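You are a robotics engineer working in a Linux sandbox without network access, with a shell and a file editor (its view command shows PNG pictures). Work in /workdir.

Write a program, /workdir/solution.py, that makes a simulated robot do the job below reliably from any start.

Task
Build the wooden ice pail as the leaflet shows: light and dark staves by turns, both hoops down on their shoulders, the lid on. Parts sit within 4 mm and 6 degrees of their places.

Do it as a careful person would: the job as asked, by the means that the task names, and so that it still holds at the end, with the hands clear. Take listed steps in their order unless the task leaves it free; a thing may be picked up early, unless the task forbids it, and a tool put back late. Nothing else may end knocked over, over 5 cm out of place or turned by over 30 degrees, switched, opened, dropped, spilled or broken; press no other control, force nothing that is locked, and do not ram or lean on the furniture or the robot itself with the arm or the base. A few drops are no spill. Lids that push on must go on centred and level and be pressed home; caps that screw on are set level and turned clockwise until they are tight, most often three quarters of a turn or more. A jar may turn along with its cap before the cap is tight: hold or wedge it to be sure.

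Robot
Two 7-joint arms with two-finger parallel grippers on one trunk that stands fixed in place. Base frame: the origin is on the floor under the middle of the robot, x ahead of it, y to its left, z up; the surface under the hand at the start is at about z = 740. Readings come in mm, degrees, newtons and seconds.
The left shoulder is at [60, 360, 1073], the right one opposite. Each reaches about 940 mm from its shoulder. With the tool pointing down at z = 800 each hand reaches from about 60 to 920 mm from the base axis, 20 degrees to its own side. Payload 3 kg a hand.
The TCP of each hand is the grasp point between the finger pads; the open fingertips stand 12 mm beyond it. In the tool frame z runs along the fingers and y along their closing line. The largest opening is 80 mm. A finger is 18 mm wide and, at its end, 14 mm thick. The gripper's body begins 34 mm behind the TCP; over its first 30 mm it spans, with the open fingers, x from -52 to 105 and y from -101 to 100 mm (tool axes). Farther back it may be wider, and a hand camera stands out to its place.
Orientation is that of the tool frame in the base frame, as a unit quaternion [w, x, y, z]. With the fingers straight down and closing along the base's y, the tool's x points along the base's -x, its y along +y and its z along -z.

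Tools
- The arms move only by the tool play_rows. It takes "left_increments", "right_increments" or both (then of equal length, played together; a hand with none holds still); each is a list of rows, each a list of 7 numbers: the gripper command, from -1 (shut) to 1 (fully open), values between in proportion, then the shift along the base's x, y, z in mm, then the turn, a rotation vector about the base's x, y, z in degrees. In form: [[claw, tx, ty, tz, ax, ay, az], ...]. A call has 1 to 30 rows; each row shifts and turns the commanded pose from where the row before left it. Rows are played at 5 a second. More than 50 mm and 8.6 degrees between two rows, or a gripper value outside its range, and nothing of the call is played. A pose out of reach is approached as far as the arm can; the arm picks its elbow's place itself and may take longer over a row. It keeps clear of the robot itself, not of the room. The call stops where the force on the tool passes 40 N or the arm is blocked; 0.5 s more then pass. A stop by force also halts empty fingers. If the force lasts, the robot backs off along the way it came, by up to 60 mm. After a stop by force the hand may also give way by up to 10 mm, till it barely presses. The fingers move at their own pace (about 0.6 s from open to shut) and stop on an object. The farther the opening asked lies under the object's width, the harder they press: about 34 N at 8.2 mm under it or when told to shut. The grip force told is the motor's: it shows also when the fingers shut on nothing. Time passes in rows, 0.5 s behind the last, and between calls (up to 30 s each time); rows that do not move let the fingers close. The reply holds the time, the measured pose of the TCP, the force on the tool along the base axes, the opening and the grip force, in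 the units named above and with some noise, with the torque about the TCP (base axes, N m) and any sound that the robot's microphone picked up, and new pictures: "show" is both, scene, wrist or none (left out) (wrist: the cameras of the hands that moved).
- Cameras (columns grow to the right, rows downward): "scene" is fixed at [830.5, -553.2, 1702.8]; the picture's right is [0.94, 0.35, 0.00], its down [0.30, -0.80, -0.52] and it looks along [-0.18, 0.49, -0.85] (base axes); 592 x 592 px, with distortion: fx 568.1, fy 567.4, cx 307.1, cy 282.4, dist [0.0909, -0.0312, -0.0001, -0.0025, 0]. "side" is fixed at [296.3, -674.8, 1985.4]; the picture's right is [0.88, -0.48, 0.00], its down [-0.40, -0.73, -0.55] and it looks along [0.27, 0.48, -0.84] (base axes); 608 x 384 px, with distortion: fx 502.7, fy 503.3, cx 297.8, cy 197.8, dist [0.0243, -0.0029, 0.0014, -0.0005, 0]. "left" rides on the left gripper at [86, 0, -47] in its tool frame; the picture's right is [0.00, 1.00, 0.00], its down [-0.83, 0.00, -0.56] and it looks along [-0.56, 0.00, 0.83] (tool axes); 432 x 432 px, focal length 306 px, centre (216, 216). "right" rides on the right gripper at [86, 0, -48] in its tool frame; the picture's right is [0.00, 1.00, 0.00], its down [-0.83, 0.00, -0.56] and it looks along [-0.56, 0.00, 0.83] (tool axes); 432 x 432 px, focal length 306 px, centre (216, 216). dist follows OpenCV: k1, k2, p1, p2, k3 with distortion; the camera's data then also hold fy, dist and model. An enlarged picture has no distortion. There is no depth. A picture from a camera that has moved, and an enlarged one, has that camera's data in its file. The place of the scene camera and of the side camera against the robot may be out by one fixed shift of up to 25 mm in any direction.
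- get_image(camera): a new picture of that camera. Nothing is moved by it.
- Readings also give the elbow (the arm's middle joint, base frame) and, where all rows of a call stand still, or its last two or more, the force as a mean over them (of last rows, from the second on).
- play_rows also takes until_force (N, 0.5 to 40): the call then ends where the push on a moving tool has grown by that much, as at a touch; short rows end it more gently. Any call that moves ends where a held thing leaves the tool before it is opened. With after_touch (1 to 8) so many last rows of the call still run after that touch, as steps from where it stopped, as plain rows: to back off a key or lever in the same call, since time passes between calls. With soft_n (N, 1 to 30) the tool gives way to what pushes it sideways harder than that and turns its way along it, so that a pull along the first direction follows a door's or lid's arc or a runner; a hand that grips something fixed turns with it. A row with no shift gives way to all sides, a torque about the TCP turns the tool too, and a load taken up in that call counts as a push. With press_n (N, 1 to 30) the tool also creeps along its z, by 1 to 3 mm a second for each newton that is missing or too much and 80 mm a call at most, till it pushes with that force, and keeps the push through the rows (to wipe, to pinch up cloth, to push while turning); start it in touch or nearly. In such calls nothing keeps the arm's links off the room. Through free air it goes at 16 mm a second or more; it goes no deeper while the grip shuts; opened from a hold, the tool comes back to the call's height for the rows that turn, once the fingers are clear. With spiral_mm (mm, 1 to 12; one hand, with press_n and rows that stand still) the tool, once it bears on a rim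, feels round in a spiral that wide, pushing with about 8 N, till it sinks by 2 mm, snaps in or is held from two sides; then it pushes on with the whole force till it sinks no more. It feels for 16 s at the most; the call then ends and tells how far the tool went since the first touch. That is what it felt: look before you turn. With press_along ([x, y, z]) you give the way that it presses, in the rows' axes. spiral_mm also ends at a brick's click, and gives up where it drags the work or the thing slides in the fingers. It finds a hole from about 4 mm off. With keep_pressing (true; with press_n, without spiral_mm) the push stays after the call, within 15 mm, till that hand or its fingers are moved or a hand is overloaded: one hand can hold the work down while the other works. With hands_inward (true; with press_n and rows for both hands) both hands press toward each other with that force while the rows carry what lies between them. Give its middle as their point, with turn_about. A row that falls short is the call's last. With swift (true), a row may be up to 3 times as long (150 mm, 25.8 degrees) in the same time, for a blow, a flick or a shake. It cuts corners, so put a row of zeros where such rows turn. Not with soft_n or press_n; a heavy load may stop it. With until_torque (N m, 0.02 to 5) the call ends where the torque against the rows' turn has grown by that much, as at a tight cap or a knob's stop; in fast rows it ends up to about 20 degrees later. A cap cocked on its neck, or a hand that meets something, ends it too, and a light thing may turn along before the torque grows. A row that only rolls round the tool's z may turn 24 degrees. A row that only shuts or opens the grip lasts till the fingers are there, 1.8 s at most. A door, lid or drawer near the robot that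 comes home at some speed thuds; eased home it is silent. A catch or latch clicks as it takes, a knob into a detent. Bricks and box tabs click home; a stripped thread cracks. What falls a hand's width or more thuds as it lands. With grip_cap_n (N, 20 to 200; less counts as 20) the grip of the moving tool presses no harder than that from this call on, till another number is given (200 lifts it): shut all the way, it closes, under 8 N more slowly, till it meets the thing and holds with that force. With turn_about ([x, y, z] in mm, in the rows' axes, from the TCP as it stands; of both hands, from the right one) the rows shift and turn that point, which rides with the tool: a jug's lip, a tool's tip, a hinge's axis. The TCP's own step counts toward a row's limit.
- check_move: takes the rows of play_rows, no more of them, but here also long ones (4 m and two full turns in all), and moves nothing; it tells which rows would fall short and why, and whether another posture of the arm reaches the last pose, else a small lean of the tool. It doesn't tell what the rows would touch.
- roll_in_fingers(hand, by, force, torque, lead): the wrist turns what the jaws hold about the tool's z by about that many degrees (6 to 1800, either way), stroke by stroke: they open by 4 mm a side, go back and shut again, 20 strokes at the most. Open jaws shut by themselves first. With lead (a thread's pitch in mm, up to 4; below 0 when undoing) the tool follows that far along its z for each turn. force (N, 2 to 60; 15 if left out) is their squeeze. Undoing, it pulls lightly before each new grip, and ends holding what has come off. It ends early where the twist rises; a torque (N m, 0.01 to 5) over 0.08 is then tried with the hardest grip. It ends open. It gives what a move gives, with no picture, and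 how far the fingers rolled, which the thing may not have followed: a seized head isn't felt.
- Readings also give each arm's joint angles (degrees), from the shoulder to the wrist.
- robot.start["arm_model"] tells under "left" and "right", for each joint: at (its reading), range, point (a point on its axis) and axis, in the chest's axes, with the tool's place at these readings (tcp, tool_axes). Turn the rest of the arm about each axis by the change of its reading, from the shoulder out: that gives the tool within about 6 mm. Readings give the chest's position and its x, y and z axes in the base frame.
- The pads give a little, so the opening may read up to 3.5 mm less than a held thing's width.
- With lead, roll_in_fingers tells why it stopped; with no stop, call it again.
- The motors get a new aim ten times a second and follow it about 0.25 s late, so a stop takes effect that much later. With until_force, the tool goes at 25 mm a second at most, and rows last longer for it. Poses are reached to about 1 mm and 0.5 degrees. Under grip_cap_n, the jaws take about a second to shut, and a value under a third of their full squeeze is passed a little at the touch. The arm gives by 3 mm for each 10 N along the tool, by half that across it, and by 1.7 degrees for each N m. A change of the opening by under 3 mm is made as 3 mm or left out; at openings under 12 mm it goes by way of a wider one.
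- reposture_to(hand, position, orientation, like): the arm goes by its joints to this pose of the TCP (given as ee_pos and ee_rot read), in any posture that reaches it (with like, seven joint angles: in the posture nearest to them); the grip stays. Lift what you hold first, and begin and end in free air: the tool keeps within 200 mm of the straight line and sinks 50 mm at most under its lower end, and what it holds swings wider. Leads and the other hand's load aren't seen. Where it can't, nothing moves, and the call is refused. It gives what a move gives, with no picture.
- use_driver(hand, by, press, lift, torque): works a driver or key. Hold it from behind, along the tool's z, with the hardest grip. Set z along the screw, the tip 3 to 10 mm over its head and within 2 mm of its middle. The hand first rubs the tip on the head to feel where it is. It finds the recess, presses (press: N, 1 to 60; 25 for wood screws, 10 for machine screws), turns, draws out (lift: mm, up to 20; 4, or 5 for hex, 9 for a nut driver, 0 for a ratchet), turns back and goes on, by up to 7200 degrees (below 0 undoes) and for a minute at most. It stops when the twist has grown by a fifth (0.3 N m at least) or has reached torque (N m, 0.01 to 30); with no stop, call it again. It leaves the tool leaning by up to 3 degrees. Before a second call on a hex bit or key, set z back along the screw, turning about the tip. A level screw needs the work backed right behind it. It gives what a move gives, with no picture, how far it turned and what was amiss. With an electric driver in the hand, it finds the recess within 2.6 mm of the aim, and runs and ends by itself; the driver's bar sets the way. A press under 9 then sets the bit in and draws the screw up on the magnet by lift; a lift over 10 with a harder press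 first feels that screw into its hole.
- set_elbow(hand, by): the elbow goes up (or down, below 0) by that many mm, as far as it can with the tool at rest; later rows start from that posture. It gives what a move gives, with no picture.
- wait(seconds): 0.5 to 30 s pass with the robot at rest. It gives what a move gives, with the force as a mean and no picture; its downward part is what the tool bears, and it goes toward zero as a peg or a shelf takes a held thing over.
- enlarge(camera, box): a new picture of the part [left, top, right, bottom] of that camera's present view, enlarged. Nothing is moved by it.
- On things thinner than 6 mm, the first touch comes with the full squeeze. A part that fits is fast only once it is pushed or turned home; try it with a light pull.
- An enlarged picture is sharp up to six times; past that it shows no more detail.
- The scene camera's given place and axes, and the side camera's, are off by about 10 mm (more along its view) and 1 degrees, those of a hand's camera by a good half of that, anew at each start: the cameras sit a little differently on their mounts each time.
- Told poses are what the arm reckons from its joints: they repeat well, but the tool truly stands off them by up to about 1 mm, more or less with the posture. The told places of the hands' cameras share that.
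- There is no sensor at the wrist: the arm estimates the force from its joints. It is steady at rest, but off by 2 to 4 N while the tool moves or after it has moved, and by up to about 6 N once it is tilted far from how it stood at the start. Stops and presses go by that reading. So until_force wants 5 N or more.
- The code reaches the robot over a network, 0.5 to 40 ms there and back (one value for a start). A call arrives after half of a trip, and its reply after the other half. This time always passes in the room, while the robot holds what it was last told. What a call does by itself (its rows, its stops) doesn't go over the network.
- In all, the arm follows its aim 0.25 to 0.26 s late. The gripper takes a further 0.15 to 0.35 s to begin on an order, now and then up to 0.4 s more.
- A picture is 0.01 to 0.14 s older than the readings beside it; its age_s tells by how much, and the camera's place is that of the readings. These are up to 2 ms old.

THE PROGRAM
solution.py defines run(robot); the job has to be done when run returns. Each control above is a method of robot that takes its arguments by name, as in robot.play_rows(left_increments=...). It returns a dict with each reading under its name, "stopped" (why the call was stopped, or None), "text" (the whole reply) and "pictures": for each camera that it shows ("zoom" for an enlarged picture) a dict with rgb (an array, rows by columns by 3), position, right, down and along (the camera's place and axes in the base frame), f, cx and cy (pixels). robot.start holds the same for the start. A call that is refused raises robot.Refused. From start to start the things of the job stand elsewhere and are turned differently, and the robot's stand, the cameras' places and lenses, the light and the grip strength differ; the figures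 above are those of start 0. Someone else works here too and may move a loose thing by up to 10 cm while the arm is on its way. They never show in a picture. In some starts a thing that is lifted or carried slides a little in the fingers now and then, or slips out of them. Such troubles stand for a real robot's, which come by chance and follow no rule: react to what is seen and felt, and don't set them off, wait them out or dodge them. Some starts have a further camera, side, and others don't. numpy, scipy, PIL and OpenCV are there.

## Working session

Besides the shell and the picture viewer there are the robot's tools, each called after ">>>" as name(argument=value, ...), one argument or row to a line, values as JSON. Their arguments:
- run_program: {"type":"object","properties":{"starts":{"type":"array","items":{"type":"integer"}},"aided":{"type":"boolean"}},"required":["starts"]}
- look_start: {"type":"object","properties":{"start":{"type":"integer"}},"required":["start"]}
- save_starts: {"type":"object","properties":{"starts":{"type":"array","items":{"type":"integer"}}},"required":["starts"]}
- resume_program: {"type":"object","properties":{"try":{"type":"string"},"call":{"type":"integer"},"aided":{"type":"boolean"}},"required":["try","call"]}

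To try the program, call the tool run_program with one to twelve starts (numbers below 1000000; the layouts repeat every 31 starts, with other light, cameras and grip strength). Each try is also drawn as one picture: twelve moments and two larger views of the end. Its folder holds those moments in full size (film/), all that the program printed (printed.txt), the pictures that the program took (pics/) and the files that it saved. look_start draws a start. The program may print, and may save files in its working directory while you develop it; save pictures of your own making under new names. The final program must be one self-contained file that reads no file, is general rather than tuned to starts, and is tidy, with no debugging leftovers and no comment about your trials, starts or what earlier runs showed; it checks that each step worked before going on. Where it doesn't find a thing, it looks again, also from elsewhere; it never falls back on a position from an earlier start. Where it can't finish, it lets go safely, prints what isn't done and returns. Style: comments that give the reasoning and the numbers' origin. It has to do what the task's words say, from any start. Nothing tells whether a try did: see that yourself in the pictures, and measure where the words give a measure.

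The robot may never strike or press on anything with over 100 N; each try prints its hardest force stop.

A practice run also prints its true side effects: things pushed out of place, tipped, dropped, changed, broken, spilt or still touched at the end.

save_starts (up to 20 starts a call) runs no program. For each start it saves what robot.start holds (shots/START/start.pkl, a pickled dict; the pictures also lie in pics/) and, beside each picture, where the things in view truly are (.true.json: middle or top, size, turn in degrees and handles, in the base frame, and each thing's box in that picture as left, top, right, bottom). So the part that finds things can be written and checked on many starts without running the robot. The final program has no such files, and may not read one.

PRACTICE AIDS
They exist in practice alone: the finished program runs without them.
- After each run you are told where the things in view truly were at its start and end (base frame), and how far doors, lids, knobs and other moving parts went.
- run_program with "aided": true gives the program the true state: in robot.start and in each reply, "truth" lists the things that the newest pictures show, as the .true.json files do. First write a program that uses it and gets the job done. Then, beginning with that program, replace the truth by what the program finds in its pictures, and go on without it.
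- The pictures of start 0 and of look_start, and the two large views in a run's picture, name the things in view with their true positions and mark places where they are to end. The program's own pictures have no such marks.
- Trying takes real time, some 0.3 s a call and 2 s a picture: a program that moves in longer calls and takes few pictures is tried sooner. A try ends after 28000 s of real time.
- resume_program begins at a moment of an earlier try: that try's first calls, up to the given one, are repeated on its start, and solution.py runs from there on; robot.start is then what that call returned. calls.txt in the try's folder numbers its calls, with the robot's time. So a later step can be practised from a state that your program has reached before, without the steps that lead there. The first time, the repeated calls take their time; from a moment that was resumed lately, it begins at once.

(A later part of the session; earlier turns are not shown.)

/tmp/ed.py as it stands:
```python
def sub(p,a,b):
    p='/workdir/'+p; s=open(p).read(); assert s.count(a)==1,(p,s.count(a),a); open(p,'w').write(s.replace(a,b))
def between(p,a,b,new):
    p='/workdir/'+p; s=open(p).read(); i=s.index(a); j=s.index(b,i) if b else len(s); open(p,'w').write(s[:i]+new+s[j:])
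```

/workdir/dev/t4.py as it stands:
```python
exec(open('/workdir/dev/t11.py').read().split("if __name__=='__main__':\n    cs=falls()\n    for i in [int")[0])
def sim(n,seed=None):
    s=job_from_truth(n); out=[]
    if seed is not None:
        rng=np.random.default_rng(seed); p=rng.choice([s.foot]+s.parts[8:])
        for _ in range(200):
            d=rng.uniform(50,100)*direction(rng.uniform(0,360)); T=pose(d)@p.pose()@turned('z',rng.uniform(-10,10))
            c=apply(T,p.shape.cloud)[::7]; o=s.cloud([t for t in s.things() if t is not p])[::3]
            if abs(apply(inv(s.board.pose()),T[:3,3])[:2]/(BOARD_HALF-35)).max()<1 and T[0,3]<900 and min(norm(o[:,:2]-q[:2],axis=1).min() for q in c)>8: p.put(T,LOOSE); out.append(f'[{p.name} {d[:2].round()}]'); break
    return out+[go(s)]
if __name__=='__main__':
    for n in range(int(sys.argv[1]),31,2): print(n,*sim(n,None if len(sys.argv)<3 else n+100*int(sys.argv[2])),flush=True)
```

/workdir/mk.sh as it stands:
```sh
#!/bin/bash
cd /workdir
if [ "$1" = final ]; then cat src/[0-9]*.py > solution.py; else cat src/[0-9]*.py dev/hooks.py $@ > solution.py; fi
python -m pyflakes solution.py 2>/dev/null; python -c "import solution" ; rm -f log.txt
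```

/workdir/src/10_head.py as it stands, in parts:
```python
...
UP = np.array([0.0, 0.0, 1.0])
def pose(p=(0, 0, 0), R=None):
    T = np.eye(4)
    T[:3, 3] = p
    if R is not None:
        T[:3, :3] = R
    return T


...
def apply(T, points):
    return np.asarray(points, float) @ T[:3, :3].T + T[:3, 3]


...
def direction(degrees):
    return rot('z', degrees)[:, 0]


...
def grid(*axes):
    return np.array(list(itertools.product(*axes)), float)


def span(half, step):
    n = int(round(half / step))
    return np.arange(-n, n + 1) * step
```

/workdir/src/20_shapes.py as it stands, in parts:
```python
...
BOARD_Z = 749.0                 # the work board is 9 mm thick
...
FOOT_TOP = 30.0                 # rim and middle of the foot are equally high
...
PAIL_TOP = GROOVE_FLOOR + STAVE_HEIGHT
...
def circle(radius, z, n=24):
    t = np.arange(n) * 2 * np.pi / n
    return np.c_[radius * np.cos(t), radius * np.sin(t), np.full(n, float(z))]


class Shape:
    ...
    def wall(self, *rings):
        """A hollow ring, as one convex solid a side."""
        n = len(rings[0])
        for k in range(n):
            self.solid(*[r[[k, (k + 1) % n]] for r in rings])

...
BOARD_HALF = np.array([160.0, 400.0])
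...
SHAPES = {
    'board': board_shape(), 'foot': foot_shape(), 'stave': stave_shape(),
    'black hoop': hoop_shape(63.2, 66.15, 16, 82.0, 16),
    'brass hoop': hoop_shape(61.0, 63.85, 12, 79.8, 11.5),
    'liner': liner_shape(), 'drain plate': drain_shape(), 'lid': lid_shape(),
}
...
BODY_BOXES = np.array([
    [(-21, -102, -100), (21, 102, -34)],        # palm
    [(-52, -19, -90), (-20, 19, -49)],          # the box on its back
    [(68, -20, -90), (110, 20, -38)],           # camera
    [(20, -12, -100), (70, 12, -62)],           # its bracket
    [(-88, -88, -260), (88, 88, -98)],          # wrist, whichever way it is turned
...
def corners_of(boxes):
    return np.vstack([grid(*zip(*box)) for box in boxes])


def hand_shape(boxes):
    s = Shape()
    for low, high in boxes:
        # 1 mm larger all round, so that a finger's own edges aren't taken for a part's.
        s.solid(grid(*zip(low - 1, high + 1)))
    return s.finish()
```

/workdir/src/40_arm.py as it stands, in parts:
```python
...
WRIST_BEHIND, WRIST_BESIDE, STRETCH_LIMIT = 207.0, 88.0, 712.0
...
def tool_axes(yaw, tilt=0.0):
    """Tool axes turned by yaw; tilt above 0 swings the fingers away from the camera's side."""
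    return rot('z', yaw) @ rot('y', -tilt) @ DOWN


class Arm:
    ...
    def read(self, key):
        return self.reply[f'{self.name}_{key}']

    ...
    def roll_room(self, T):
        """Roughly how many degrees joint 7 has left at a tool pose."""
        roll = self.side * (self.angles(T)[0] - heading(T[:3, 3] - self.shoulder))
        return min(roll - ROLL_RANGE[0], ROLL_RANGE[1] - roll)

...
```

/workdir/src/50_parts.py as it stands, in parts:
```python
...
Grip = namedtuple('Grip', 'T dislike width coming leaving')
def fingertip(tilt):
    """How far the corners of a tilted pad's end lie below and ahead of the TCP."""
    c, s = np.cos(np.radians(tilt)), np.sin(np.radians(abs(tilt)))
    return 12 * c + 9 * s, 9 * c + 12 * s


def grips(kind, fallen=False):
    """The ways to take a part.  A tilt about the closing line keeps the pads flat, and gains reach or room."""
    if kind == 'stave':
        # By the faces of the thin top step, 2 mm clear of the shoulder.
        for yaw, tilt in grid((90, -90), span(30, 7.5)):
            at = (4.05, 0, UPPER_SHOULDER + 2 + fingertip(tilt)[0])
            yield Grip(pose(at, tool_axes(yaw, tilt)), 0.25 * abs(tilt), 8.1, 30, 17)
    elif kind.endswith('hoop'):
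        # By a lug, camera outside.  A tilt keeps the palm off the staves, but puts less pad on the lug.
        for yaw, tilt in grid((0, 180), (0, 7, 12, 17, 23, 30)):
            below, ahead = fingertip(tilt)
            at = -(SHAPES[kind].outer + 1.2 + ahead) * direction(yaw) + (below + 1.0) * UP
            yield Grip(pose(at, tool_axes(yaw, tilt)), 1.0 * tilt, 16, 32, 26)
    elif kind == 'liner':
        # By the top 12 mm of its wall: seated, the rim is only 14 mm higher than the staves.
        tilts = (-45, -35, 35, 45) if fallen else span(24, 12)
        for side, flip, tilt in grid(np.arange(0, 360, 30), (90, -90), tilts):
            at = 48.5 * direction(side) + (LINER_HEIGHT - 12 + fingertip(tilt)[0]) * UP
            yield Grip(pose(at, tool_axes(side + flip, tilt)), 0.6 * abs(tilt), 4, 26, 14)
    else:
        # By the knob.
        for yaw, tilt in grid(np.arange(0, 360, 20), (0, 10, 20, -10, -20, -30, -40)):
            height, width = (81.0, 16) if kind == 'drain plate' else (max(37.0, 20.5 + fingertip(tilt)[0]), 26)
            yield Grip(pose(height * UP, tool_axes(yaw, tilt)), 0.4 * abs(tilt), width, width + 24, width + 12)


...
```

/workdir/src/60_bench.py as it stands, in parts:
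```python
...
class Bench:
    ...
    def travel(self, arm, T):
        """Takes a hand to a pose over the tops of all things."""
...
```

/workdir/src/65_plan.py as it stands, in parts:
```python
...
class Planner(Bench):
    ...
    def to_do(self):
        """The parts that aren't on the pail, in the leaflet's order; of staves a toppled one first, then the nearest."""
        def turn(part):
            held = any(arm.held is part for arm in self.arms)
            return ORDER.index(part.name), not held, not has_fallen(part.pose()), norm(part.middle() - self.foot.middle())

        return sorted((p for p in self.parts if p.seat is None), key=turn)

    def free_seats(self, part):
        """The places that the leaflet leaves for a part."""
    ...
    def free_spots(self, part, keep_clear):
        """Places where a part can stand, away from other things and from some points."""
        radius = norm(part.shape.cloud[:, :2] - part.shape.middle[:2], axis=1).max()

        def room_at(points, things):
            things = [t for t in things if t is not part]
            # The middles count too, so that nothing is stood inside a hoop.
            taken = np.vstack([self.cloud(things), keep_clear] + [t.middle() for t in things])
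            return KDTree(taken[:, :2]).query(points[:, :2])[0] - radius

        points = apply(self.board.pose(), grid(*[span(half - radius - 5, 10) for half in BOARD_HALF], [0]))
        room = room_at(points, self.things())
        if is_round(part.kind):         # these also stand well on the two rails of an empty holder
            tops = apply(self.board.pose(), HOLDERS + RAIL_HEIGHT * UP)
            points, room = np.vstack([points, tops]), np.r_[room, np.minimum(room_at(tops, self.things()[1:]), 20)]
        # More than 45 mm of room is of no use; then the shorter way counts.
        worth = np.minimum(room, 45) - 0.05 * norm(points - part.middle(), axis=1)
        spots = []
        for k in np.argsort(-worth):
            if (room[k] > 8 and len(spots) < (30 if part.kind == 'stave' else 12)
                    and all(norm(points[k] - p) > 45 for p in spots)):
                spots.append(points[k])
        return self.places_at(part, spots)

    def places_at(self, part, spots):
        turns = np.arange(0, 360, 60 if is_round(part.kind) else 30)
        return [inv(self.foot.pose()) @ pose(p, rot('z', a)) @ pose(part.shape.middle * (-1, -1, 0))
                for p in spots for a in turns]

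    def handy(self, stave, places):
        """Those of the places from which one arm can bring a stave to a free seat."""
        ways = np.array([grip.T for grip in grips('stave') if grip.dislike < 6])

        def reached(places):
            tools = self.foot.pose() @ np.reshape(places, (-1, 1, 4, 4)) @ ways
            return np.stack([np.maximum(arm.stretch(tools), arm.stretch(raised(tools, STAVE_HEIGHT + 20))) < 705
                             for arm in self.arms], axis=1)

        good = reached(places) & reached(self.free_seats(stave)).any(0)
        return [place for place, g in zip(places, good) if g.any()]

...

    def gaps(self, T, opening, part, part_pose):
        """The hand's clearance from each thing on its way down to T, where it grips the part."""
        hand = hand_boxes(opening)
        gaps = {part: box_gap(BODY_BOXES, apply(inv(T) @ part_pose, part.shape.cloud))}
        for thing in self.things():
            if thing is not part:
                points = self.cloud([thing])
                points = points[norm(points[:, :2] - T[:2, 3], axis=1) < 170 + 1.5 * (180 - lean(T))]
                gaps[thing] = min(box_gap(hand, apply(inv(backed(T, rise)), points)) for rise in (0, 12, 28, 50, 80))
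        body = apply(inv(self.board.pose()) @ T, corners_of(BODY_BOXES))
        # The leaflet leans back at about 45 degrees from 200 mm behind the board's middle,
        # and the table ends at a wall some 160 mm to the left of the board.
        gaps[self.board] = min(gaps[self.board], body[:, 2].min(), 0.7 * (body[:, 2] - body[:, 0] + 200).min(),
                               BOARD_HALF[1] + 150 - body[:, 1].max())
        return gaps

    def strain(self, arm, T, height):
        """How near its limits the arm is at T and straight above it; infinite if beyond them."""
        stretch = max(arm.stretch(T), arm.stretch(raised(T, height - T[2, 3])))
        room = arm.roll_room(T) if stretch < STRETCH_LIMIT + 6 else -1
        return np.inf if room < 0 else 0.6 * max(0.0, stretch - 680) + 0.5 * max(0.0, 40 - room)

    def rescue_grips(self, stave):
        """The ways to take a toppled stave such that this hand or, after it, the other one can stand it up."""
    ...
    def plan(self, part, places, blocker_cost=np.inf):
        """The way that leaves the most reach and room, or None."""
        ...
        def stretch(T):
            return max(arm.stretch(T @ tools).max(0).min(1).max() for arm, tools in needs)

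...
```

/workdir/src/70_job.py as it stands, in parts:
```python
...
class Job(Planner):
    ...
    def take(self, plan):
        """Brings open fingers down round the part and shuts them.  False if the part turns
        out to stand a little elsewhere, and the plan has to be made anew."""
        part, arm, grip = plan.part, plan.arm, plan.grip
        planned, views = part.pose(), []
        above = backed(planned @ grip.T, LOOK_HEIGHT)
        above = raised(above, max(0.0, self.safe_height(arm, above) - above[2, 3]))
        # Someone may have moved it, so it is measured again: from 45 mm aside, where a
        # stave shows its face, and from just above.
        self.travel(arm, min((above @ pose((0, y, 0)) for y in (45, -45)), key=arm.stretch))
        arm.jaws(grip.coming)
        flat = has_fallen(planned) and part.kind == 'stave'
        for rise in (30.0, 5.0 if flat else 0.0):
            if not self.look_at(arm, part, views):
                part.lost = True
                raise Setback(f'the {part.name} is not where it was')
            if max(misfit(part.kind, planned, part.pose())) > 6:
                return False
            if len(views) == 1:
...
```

View /workdir/v/a.png

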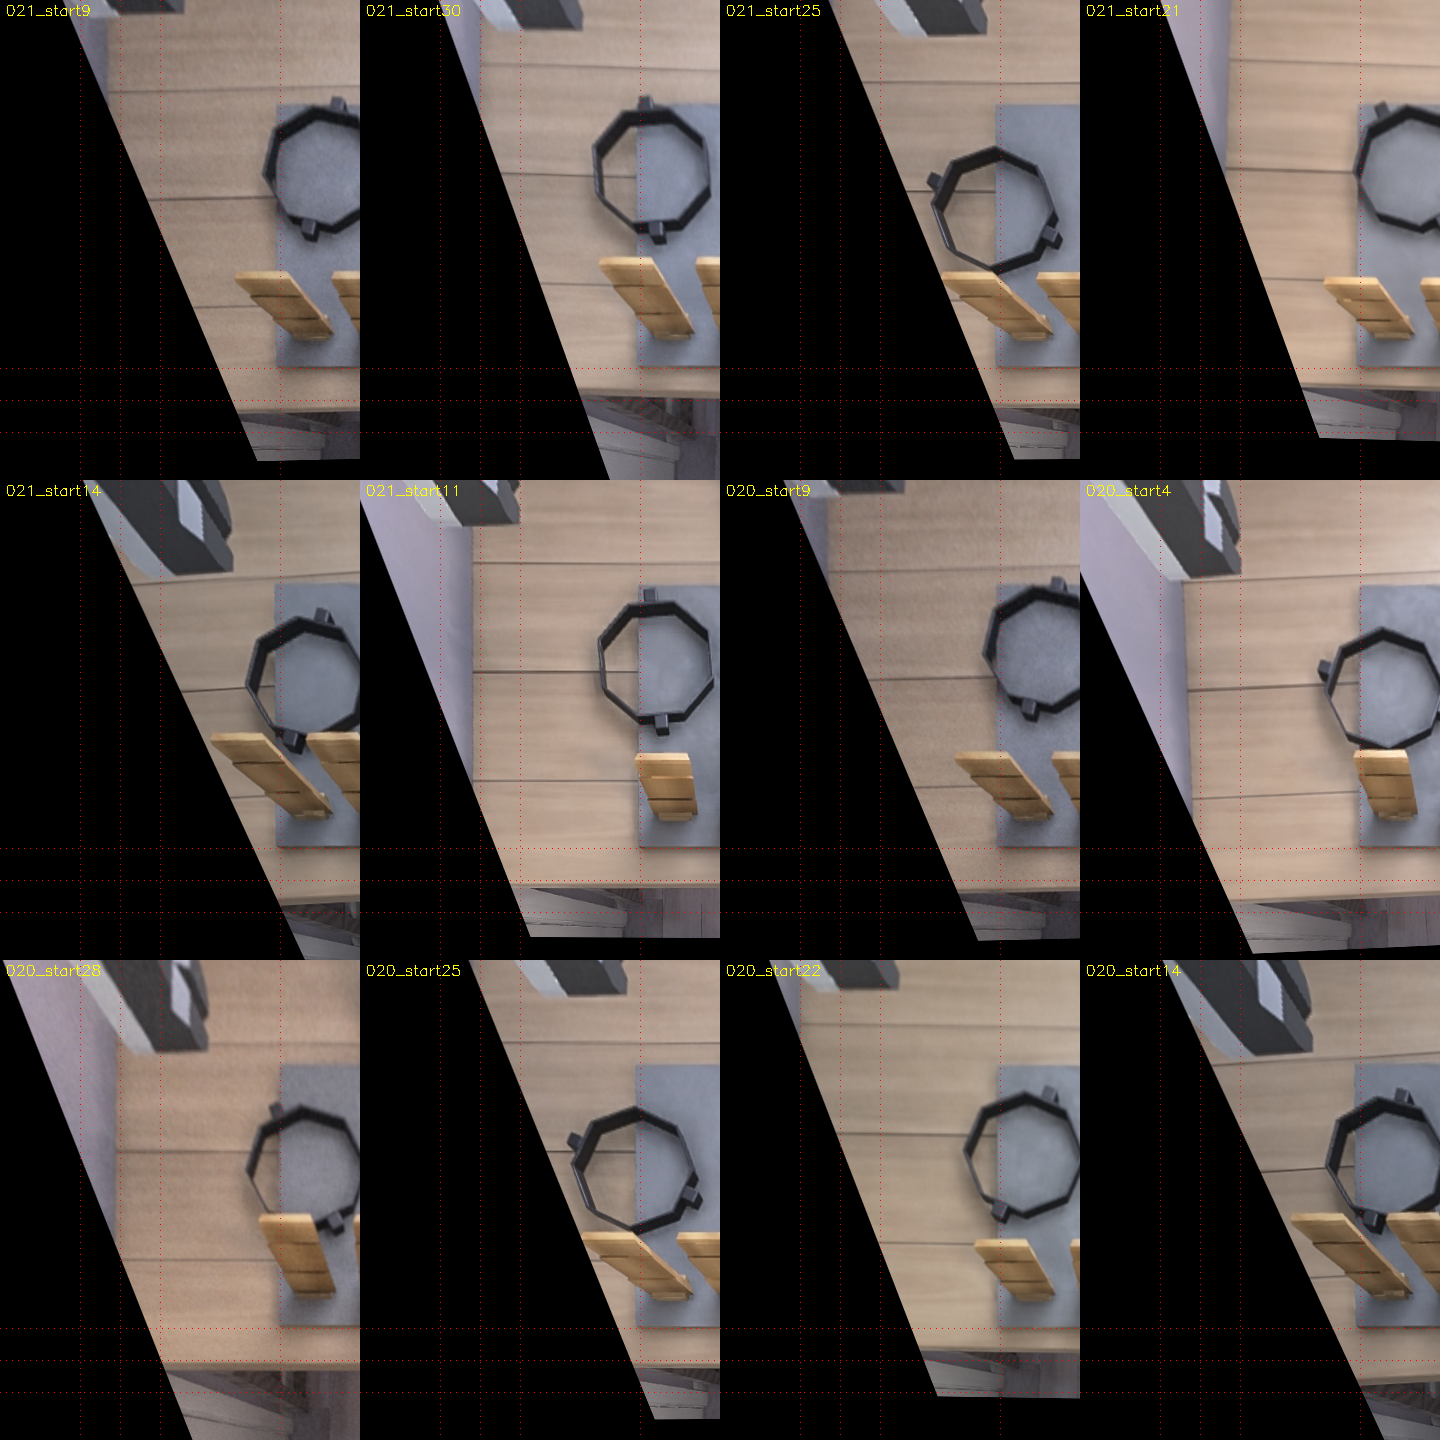

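```bash
cd /workdir && grep -h "took liner" runs/019*/log.txt runs/019*/*/log.txt 2>/dev/null | cut -c1-70 | head; cat > /tmp/e3.py <<'EOF'
exec(open('/tmp/ed.py').read())
sub('src/65_plan.py','''        # and the table ends at a wall some 160 mm to the left of the board.''','''        # and there is a wall beyond the table's end, some 200 mm to the left of the board.''')
sub('src/65_plan.py','BOARD_HALF[1] + 150 -','BOARD_HALF[1] + 175 -')
sub('src/50_parts.py','''            yield Grip(pose(at, tool_axes(yaw, tilt)), 1.0 * tilt, 16, 32, 26)
''','''            yield Grip(pose(at, tool_axes(yaw, tilt)), 1.0 * tilt, 16, 32, 26)
        # By the wall; with a finger inside, it can only be moved about on the board.
        for side, flip, tilt in grid((45, 90, 135, 225, 270, 315), (90, -90), (-20, 0, 20)):
            at = (SHAPES[kind].outer - 1.45) * direction(side) + (fingertip(tilt)[0] + 1.0) * UP
            yield Grip(pose(at, tool_axes(side + flip, tilt)), 25 + 0.5 * abs(tilt), 2.9, 26, 14)
''')
EOF
python /tmp/e3.py; export OMP_NUM_THREADS=1; (for s in "" 1 2 3; do timeout 560 python dev/t4.py 0 $s; done > /tmp/t4_0.txt 2>&1 & for s in "" 1 2 3; do timeout 560 python dev/t4.py 1 $s; done > /tmp/t4_1.txt 2>&1; wait); cat /tmp/t4_?.txt | sort -n | sed 's/+[ld][ia][LR][0-9]* //g' | cut -c1-150
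```

```text
[ 499 t 808.9]   took liner w 4.0 f 36.9 inhand [ 0.33 -0.13 -0.39 -0.
[ 370 t 551.9]   took liner w 3.1 f 21.1 inhand [ 0.73  0.13 -0.44 -0.
[ 463 t 690.0]   took liner w 3.3 f 21.3 inhand [-0.03 -0.11 -0.04  0.
[ 489 t 718.3]   took liner w 3.5 f 23.0 inhand [ 0.46 -0.21 -0.11  0.
0 draw +blL33 +brR9 +drR3 +liR4
0 [drain plate [-8. 53.]] dr:r1 <710 -198> draw +blL33 +brR9 +drR3 +liR4
0 [foot [-57.  53.]] li:l0 <800 192> draw li:l0 <625 -133> +blL20 +brR11 +drR4 +liR4
0 [foot [82. 16.]] draw +blL33 +brR9 +drR3 +liR4
1 draw li:l1 <625 -199> +blL21 +brR27 +drR10 +liR23
1 [black hoop [ 15. -66.]] draw +blL32 +brR13 +drR10 +liR23
1 [black hoop [ 59. -50.]] draw li:l1 <710 412> +blL50 +brR13 +drR10 +liR23
1 [black hoop [-10. -94.]] draw +blL26 +brR13 +drR10 +liR23
2 draw bl:l4 <767 291> +blL18 +brR8 +drR3 +liR4
2 [black hoop [ 12. -65.]] draw +blL18 +brR8 +drR3 +liR4
2 [brass hoop [-31.  46.]] draw bl:l4 <767 291> +blL18 +brR8 +drR3 +liR4
2 [drain plate [ 52. -67.]] draw bl:l4 <767 291> +blL18 +brR8 +drR3 +liR4
3 draw +blL34 +brR9 +drR3 +liR5
3 [black hoop [ 43. -50.]] draw +blL34 +brR9 +drR3 +liR5
3 [brass hoop [60.  4.]] draw +blL34 +brR9 +drR3 +liR5
3 [liner [25. 56.]] draw +blL19 +brR10 +drR3 +liR5
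4 draw li:l14 <840 29> +blL22 +brR8 +drR3 +liR4
4 [drain plate [  2. -69.]] draw li:l14 <609 -268> +blL22 +brR8 +drR3 +liR4
4 [drain plate [ 15. -59.]] draw li:l14 <609 -268> +blL22 +brR8 +drR3 +liR4
4 [drain plate [15. 48.]] dr:r0 <702 -305> draw li:l14 <840 29> +blL22 +brR8 +drR3 +liR4
5 draw +blL18 +brR9 +drR3 +liR4
5 [black hoop [-40. -36.]] draw +blL18 +brR9 +drR3 +liR4
5 [black hoop [-59. -50.]] draw +blL18 +brR9 +drR3 +liR4
5 [liner [ 27. -55.]] draw +blL18 +brR9 +drR3 +liR4
6 draw +blL20 +brR11 +drR3 +liR12
6 [drain plate [  4. -56.]] draw +blL20 dr:r8 <828 -127> +brR11 +drR16 +liR12
6 [liner [ 26. -48.]] li:l34 <828 113> draw li:l7 <828 103> +blL20 +brR11 +drR3 +liR12
6 [liner [37. 36.]] draw +blL20 +brR11 +drR3 +liR12
7 draw li:l0 <618 -182> +blL21 +brR25 +drR3 +liR4
7 [foot [-74.  -1.]] li:l8 <829 87> +blL21 +brR10 +drR3 +liR4
7 [foot [-90.  12.]] li:l0 <618 -182> +blL21 +brR27 +drR3 +liR4
7 [lid [-34. -70.]] draw li:l0 <618 -182> +blL21 +brR25 +drR3 +liR0
8 draw +blL20 +brR10 +drR3 +liR8
8 [foot [55. 28.]] li:l10 <841 182> draw +blL20 +brR10 +drR3 +liR8
8 [lid [ 10. -77.]] draw +blL20 +brR10 +drR3 +liR6
8 [liner [-72.  52.]] draw li:l0 <625 -133> +blL20 +brR10 +drR3 +liR8
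9 draw +blL34 +brR9 +drR7 +liR8
9 [drain plate [-5. 56.]] dr:r1 <705 -159> draw +blL34 +brR9 +drR7 +liR8
9 [liner [-73. -20.]] li:l0 <710 171> draw +blL34 +brR9 +drR7 +liR8
9 [liner [-91.  36.]] draw +blL19 +brR9 +drR7 +liR8
10 draw li:l1 <625 -133> +blL21 +brR8 +drR3 +liR8
10 [black hoop [-46. -21.]] draw li:l1 <625 -133> +blL21 +brR8 +drR3 +liR8
10 [foot [-63.   4.]] li:l1 <625 -133> +blL21 +brR9 +drR3 +liR8
10 [liner [ 44. -43.]] li:l0 <741 182> draw li:l0 <625 -133> +blL21 +brR8 +drR3 +liR8
11 draw +blL33 +brR9 +drR3 +liR4
11 [brass hoop [22. 50.]] draw +blL33 +brR9 +drR3 +liR4
11 [brass hoop [68. 56.]] draw +blL33 +brR30 +drR3 +liR4
11 [foot [17. 67.]] draw li:l0 <625 -183> +blL20 +brR9 +drR3 +liR4
12 draw li:l0 <614 -133> +blL20 +brR10 +drR3 +liR4
12 [black hoop [ 23. -47.]] draw li:l0 <614 -133> +blL21 +brR10 +drR3 +liR4
12 [foot [-63. -26.]] draw li:l0 <830 152> +blL21 +brR10 +drR3 +liR4
12 [foot [-64.   7.]] draw li:l0 <614 -133> +blL20 +brR10 +drR3 +liR4
13 draw +blL34 +brR10 +drR3 +liR6
13 [black hoop [ 13. -72.]] draw +blL34 +brR10 +drR3 +liR6
13 [black hoop [ 36. -60.]] draw +blL34 +brR10 +drR3 +liR6
13 [black hoop [-56. -49.]] draw +blL34 +brR10 +drR3 +liR6
14 draw draw +blL19 +brR25 +drR10 +liR24
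14 [brass hoop [-6. 56.]] draw draw +blL19 +brR26 +drR10 +liR24
14 [foot [-52.  23.]] draw +blL19 +brR23 +drR10 +liR24
14 [foot [68. 21.]] draw +blL19 +brR29 +drR10 +liR24
15 [lid [-54. -10.]] dr:l1 <714 200> draw dr:l10 <863 147> +blL33 +brR9 +drL18 +liR0
15 [liner [-40.  85.]] draw li:l0 <722 119> li:l0 <631 -184> +blL20 +brR9 +drR3 +liR5
15 [liner [37. 34.]] draw li:l0 <631 -184> +blL20 +brR9 +drR3 +liR5
15 dr:l1 <714 200> draw dr:l10 <863 147> +blL33 +brR9 +drL18 +liR5
16 draw bl:l4 <816 284> +blL35 +brR8 +drR3 +liR8
16 [black hoop [-61. -44.]] draw +blL38 +brR8 +drR3 +liR8
16 [foot [ 51. -12.]] draw bl:l4 <816 284> +blL18 +brR10 +drR3 +liR8
16 [lid [-23. -55.]] draw bl:l4 <816 284> +blL35 +brR8 +drR3 +liR4
17 draw +blL19 +brR10 +drR3 +liR4
17 [black hoop [60. -6.]] draw +blL19 +brR10 +drR3 +liR4
17 [drain plate [-13. -55.]] draw +blL19 dr:r0 <709 -230> +brR10 +drR3 +liR4
17 [foot [-46. -35.]] dr:r1 <708 -280> draw +blL19 +brR10 +drR3 +liR4
18 draw li:l1 <625 -133> +blL21 +brR10 +drR3 +liR8
18 [brass hoop [74. 17.]] draw li:l1 <625 -133> +blL21 +brR10 +drR3 +liR8
18 [foot [ 84. -26.]] li:r9 <840 -218> draw li:l1 <625 -133> +blL21 +brR10 +drR3 +liR4
18 [liner [-92.   6.]] draw li:l1 <625 -133> +blL21 +brR10 +drR3 +liR8
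19 draw +blL20 +brR10 +drR3 +liR4
19 [brass hoop [-47. -19.]] draw +blL20 +brR10 +drR3 +liR4
19 [foot [73. 11.]] draw +blL33 +brR8 +drR3 +liR4
19 [lid [-14. -50.]] draw +blL20 +brR10 +drR3 +liR0
20 draw FAIL no way to move the black hoop
20 [black hoop [ 23. -75.]] draw +blL34 +brR10 +drR3 +liR8
20 [black hoop [ 58. -36.]] draw +blL34 +brR10 +drR3 +liR8
20 [drain plate [ 47. -36.]] draw FAIL no way to move the black hoop
21 draw li:l1 <613 -98> +blL20 +brR8 +drR5 +liR8
21 [black hoop [-85. -32.]] draw +blL36 +brR9 +drR5 +liR8
21 [brass hoop [-40.  44.]] draw li:l1 <613 -98> +blL20 +brR9 +drR5 +liR8
21 [brass hoop [48. 35.]] draw li:l1 <613 -98> +blL20 +brR29 +drR5 +liR8
22 draw +blL19 +brR10 +drR3 +liR4
22 [brass hoop [-54.   9.]] draw +blL19 +brR19 +drR3 +liR4
22 [foot [-82.  17.]] +blL34 +brR8 +drR9 +liR4
22 [lid [ 13. -50.]] draw +blL19 +brR10 +drR3 +liR4
23 draw +blL20 +brR16 +drR10 +liR8
23 [brass hoop [ 44. -25.]] draw +blL20 +brR16 +drR10 +liR8
23 [drain plate [-14. -54.]] draw +blL20 dr:r1 <624 -80> +brR16 +drR10 +liR8
23 [foot [10. 52.]] draw +blL21 +brR10 +drR3 +liR8
24 draw +blL37 +brR9 +drR10 +liR9
24 [brass hoop [49. 37.]] draw +blL37 +brR9 +drR10 +liR9
24 [drain plate [-28. -52.]] draw +blL37 dr:r0 <619 120> +brR9 +drL3 +liR9
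24 [lid [ 22. -53.]] draw +blL37 +brR9 +drR10 +liR12
25 draw +blL20 +brR10 +drR10 +liR23
25 [brass hoop [64.  1.]] draw +blL20 +brR14 +drR10 +liR23
25 [foot [-48.  50.]] draw +blL20 +brR8 +drR7 +liR12
25 [lid [ -5. -59.]] draw +blL20 +brR10 +drR10 +liR8
26 draw li:l8 <625 -133> +blL53 +brR9 +drR3 +liR8
26 [black hoop [ -9. -55.]] draw +blL18 +brR9 +drR3 +liR8
26 [black hoop [ 52. -56.]] draw +blL18 +brR9 +drR3 +liR8
26 [lid [ 14. -51.]] draw li:l8 <625 -133> +blL53 +brR9 +drR3 +liR8
27 draw +blL20 +brR15 +drR10 +liR12
27 [brass hoop [-24.  83.]] draw +blL20 dr:r5 <625 177> +brR15 +drL3 +liR12
27 [brass hoop [35. 66.]] draw +blL20 +brR15 +drR10 +liR12
27 [liner [-18.  58.]] draw li:l0 <790 242> +blL20 +brR15 +drR10 +liR12
28 [black hoop [  9. -69.]] dr:l1 <750 132> draw +blL20 +brR9 +drL10 +liR4
28 [drain plate [51. -2.]] dr:l0 <750 132> draw +blL20 +brR9 +drL10 +liR4
28 [liner [-73.  -0.]] dr:r1 <750 -288> draw +blL33 +brR9 +drR3 +liR4
28 dr:l1 <750 132> draw +blL20 +brR9 +drL10 +liR4
29 draw bl:l4 <754 283> +blL34 +brR12 +drR3 +liR8
29 [drain plate [23. 59.]] draw bl:l4 <754 283> +blL34 +brR10 +drR3 +liR8
29 [liner [-53.  72.]] draw FAIL no way to move the black hoop
29 [liner [-63.  51.]] draw FAIL no way to move the black hoop
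30 draw +blL19 +brR13 +drR9 +liR25
30 [drain plate [-19.  51.]] dr:r1 <753 -255> draw +blL19 +brR13 +drR9 +liR25
30 [liner [-46.  83.]] draw li:l0 <736 225> +blL19 +brR13 +drR9 +liR25
30 [liner [25. 89.]] draw +blL19 +brR13 +drR9 +liR25
```

```bash
cd /workdir && cat > /tmp/e4.py <<'EOF'
exec(open('/tmp/ed.py').read())
between('src/65_plan.py','    def handy(','    def gaps(','''    def handy(self, part, places):
        """Those of the places from which one arm can bring a part on to a free seat."""
        foot, pail, seats = self.foot.pose(), self.pail(), self.free_seats(part)

        def reaches(arm, grip, place):
            return self.strain(arm, foot @ place @ grip.T, BOARD_Z + 2 * PAIL_TOP) < 20

        def fits(grip, seat):
            gaps = self.gaps(foot @ seat @ grip.T, grip.leaving, part, foot @ seat)
            return min(gaps[p] for p in pail) >= 1

        ways = [(arm, grip) for arm, grip in itertools.product(self.arms, grips(part.kind))
                if any(reaches(arm, grip, seat) and fits(grip, seat) for seat in seats)]
        return [place for place in places if any(reaches(arm, grip, place) for arm, grip in ways)]

    def plan_aside(self, part, keep_clear):
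        """The way to stand a part on a free spot, or None."""
        spots = self.free_spots(part, keep_clear)
        # The middle of the foot, which both arms reach, is free for the stave whose turn it is.
        middle = [self.foot.pose()[:3, 3] + FOOT_TOP * UP] if part.kind == 'stave' and part is self.to_do()[0] else []
        return (self.plan(part, self.handy(part, spots)) or self.plan(part, self.places_at(part, middle))
                or self.plan(part, spots))

''')
sub('src/65_plan.py','''        points = apply(self.board.pose(), grid(*[span(half - radius - 5, 10) for half in BOARD_HALF], [0]))
''','''        # A part may jut out over the board's ends, as the hoops do at first.
        points = apply(self.board.pose(), grid(*[span(half, 10) for half in BOARD_HALF - (radius + 5, 35)], [0]))
''')
sub('src/65_plan.py','''        body = apply(inv(self.board.pose()) @ T, corners_of(BODY_BOXES))
        # The leaflet leans back at about 45 degrees from 200 mm behind the board's middle,
        # and there is a wall beyond the table's end, some 200 mm to the left of the board.
        gaps[self.board] = min(gaps[self.board], body[:, 2].min(), 0.7 * (body[:, 2] - body[:, 0] + 200).min(),
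                               BOARD_HALF[1] + 175 - body[:, 1].max())
        return gaps
''','''        return gaps

    def walled_in(self, T):
        """Whether the hand's body would meet the board, the leaflet or the wall."""
        x, y, z = apply(inv(self.board.pose()) @ T, BODY_OUTLINE).T
        # The leaflet leans back at about 45 degrees from 200 mm behind the board's middle,
        # and there is a wall beyond the table's end, some 200 mm to the left of the board.
        return min(z.min(), 0.7 * (z - x + 200).min(), BOARD_HALF[1] + 175 - y.max()) < 4
''')
sub('src/65_plan.py','''        room = arm.roll_room(T) if stretch < STRETCH_LIMIT + 6 else -1''','''        room = arm.roll_room(T) if stretch < STRETCH_LIMIT + 6 and not self.walled_in(T) else -1''')
sub('src/20_shapes.py','''def hand_shape(boxes):''','''BODY_OUTLINE = np.vstack([corners_of(BODY_BOXES[:-1]), circle(88, -98), circle(88, -260)])


def hand_shape(boxes):''')
EOF
python /tmp/e4.py; export OMP_NUM_THREADS=1; (for s in "" 1 2 3; do timeout 560 python dev/t4.py 0 $s; done > /tmp/t4_0.txt 2>&1 & for s in "" 1 2 3; do timeout 560 python dev/t4.py 1 $s; done > /tmp/t4_1.txt 2>&1; wait); cat /tmp/t4_?.txt | wc -l; cat /tmp/t4_?.txt | sort -n | sed 's/+[ld][ia][LR][0-9]* //g' | cut -c1-150 | grep -E "FAIL|bl:|br:|Error|>.*>"
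```

```text
124
0 [foot [-57.  53.]] li:l0 <800 192> draw li:l0 <625 -133> +blL20 +brR11 +drR4 +liR4
4 [drain plate [15. 48.]] dr:r0 <702 -305> draw li:l14 <840 29> +blL22 +brR8 +drR3 +liR4
6 [liner [ 26. -48.]] li:l34 <828 113> draw li:l7 <828 103> +blL20 +brR11 +drR3 +liR12
10 [liner [ 44. -43.]] li:l0 <741 182> draw li:l0 <625 -133> +blL21 +brR8 +drR3 +liR8
15 [lid [-54. -10.]] dr:l1 <714 200> draw dr:l10 <863 147> +blL33 +brR9 +drL18 +liR0
15 [liner [-40.  85.]] draw li:l0 <722 119> li:l0 <631 -184> +blL20 +brR9 +drR3 +liR5
15 dr:l1 <714 200> draw dr:l10 <863 147> +blL33 +brR9 +drL18 +liR5
18 [foot [ 84. -26.]] li:r9 <840 -218> draw li:l1 <625 -133> +blL21 +brR10 +drR3 +liR4
```

```bash
cd /workdir && cat > /tmp/e5.py <<'EOF'
exec(open('/tmp/ed.py').read())
sub('src/70_job.py','''        self.travel(arm, min((above @ pose((0, y, 0)) for y in (45, -45)), key=arm.stretch))''','''        self.travel(arm, min((above @ pose((0, y, 0)) for y in (45, -45)),
                             key=lambda T: (self.walled_in(T), arm.stretch(T))))''')
EOF
python /tmp/e5.py; ./mk.sh; export OMP_NUM_THREADS=1; (timeout 560 python dev/t11.py 0 0 7 31 123 191 46 > /tmp/t11_0.txt 2>&1 &  timeout 560 python dev/t11.py 1 23 39 43 56 59 66 > /tmp/t11_1.txt 2>&1; wait); cat /tmp/t11_?.txt
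```

```text
0 li:l0 <650 -68> FAIL no way to move the liner 6s
7 FAIL no way to move the brass hoop 5s
31 FAIL no way to move the brass hoop 4s
123 li:l0 over <724 23 MID> +liL13 3s
191 da:r9 over <691 -79 MID> +daR2 3s
46 da:r0 <761 -128> da:r5 over <681 312> +daR8 da:l0 <681 102> +daR37 8s
23 da:r16 over <696 156> +daR45 3s
39 da:r6 over <680 112> +daR39 3s
43 li:l0 over <801 -288> +liR26 3s
56 li:l7 over <676 44> +liL39 5s
59 li:l16 over <711 -238> da:r0 <765 -171> da:r5 <825 -164> +liL64 5s
66 da:r0 <796 -276> da:r0 <707 -368> dr:r1 <634 76> li:r7 over <706 252> +liL6 22s
```

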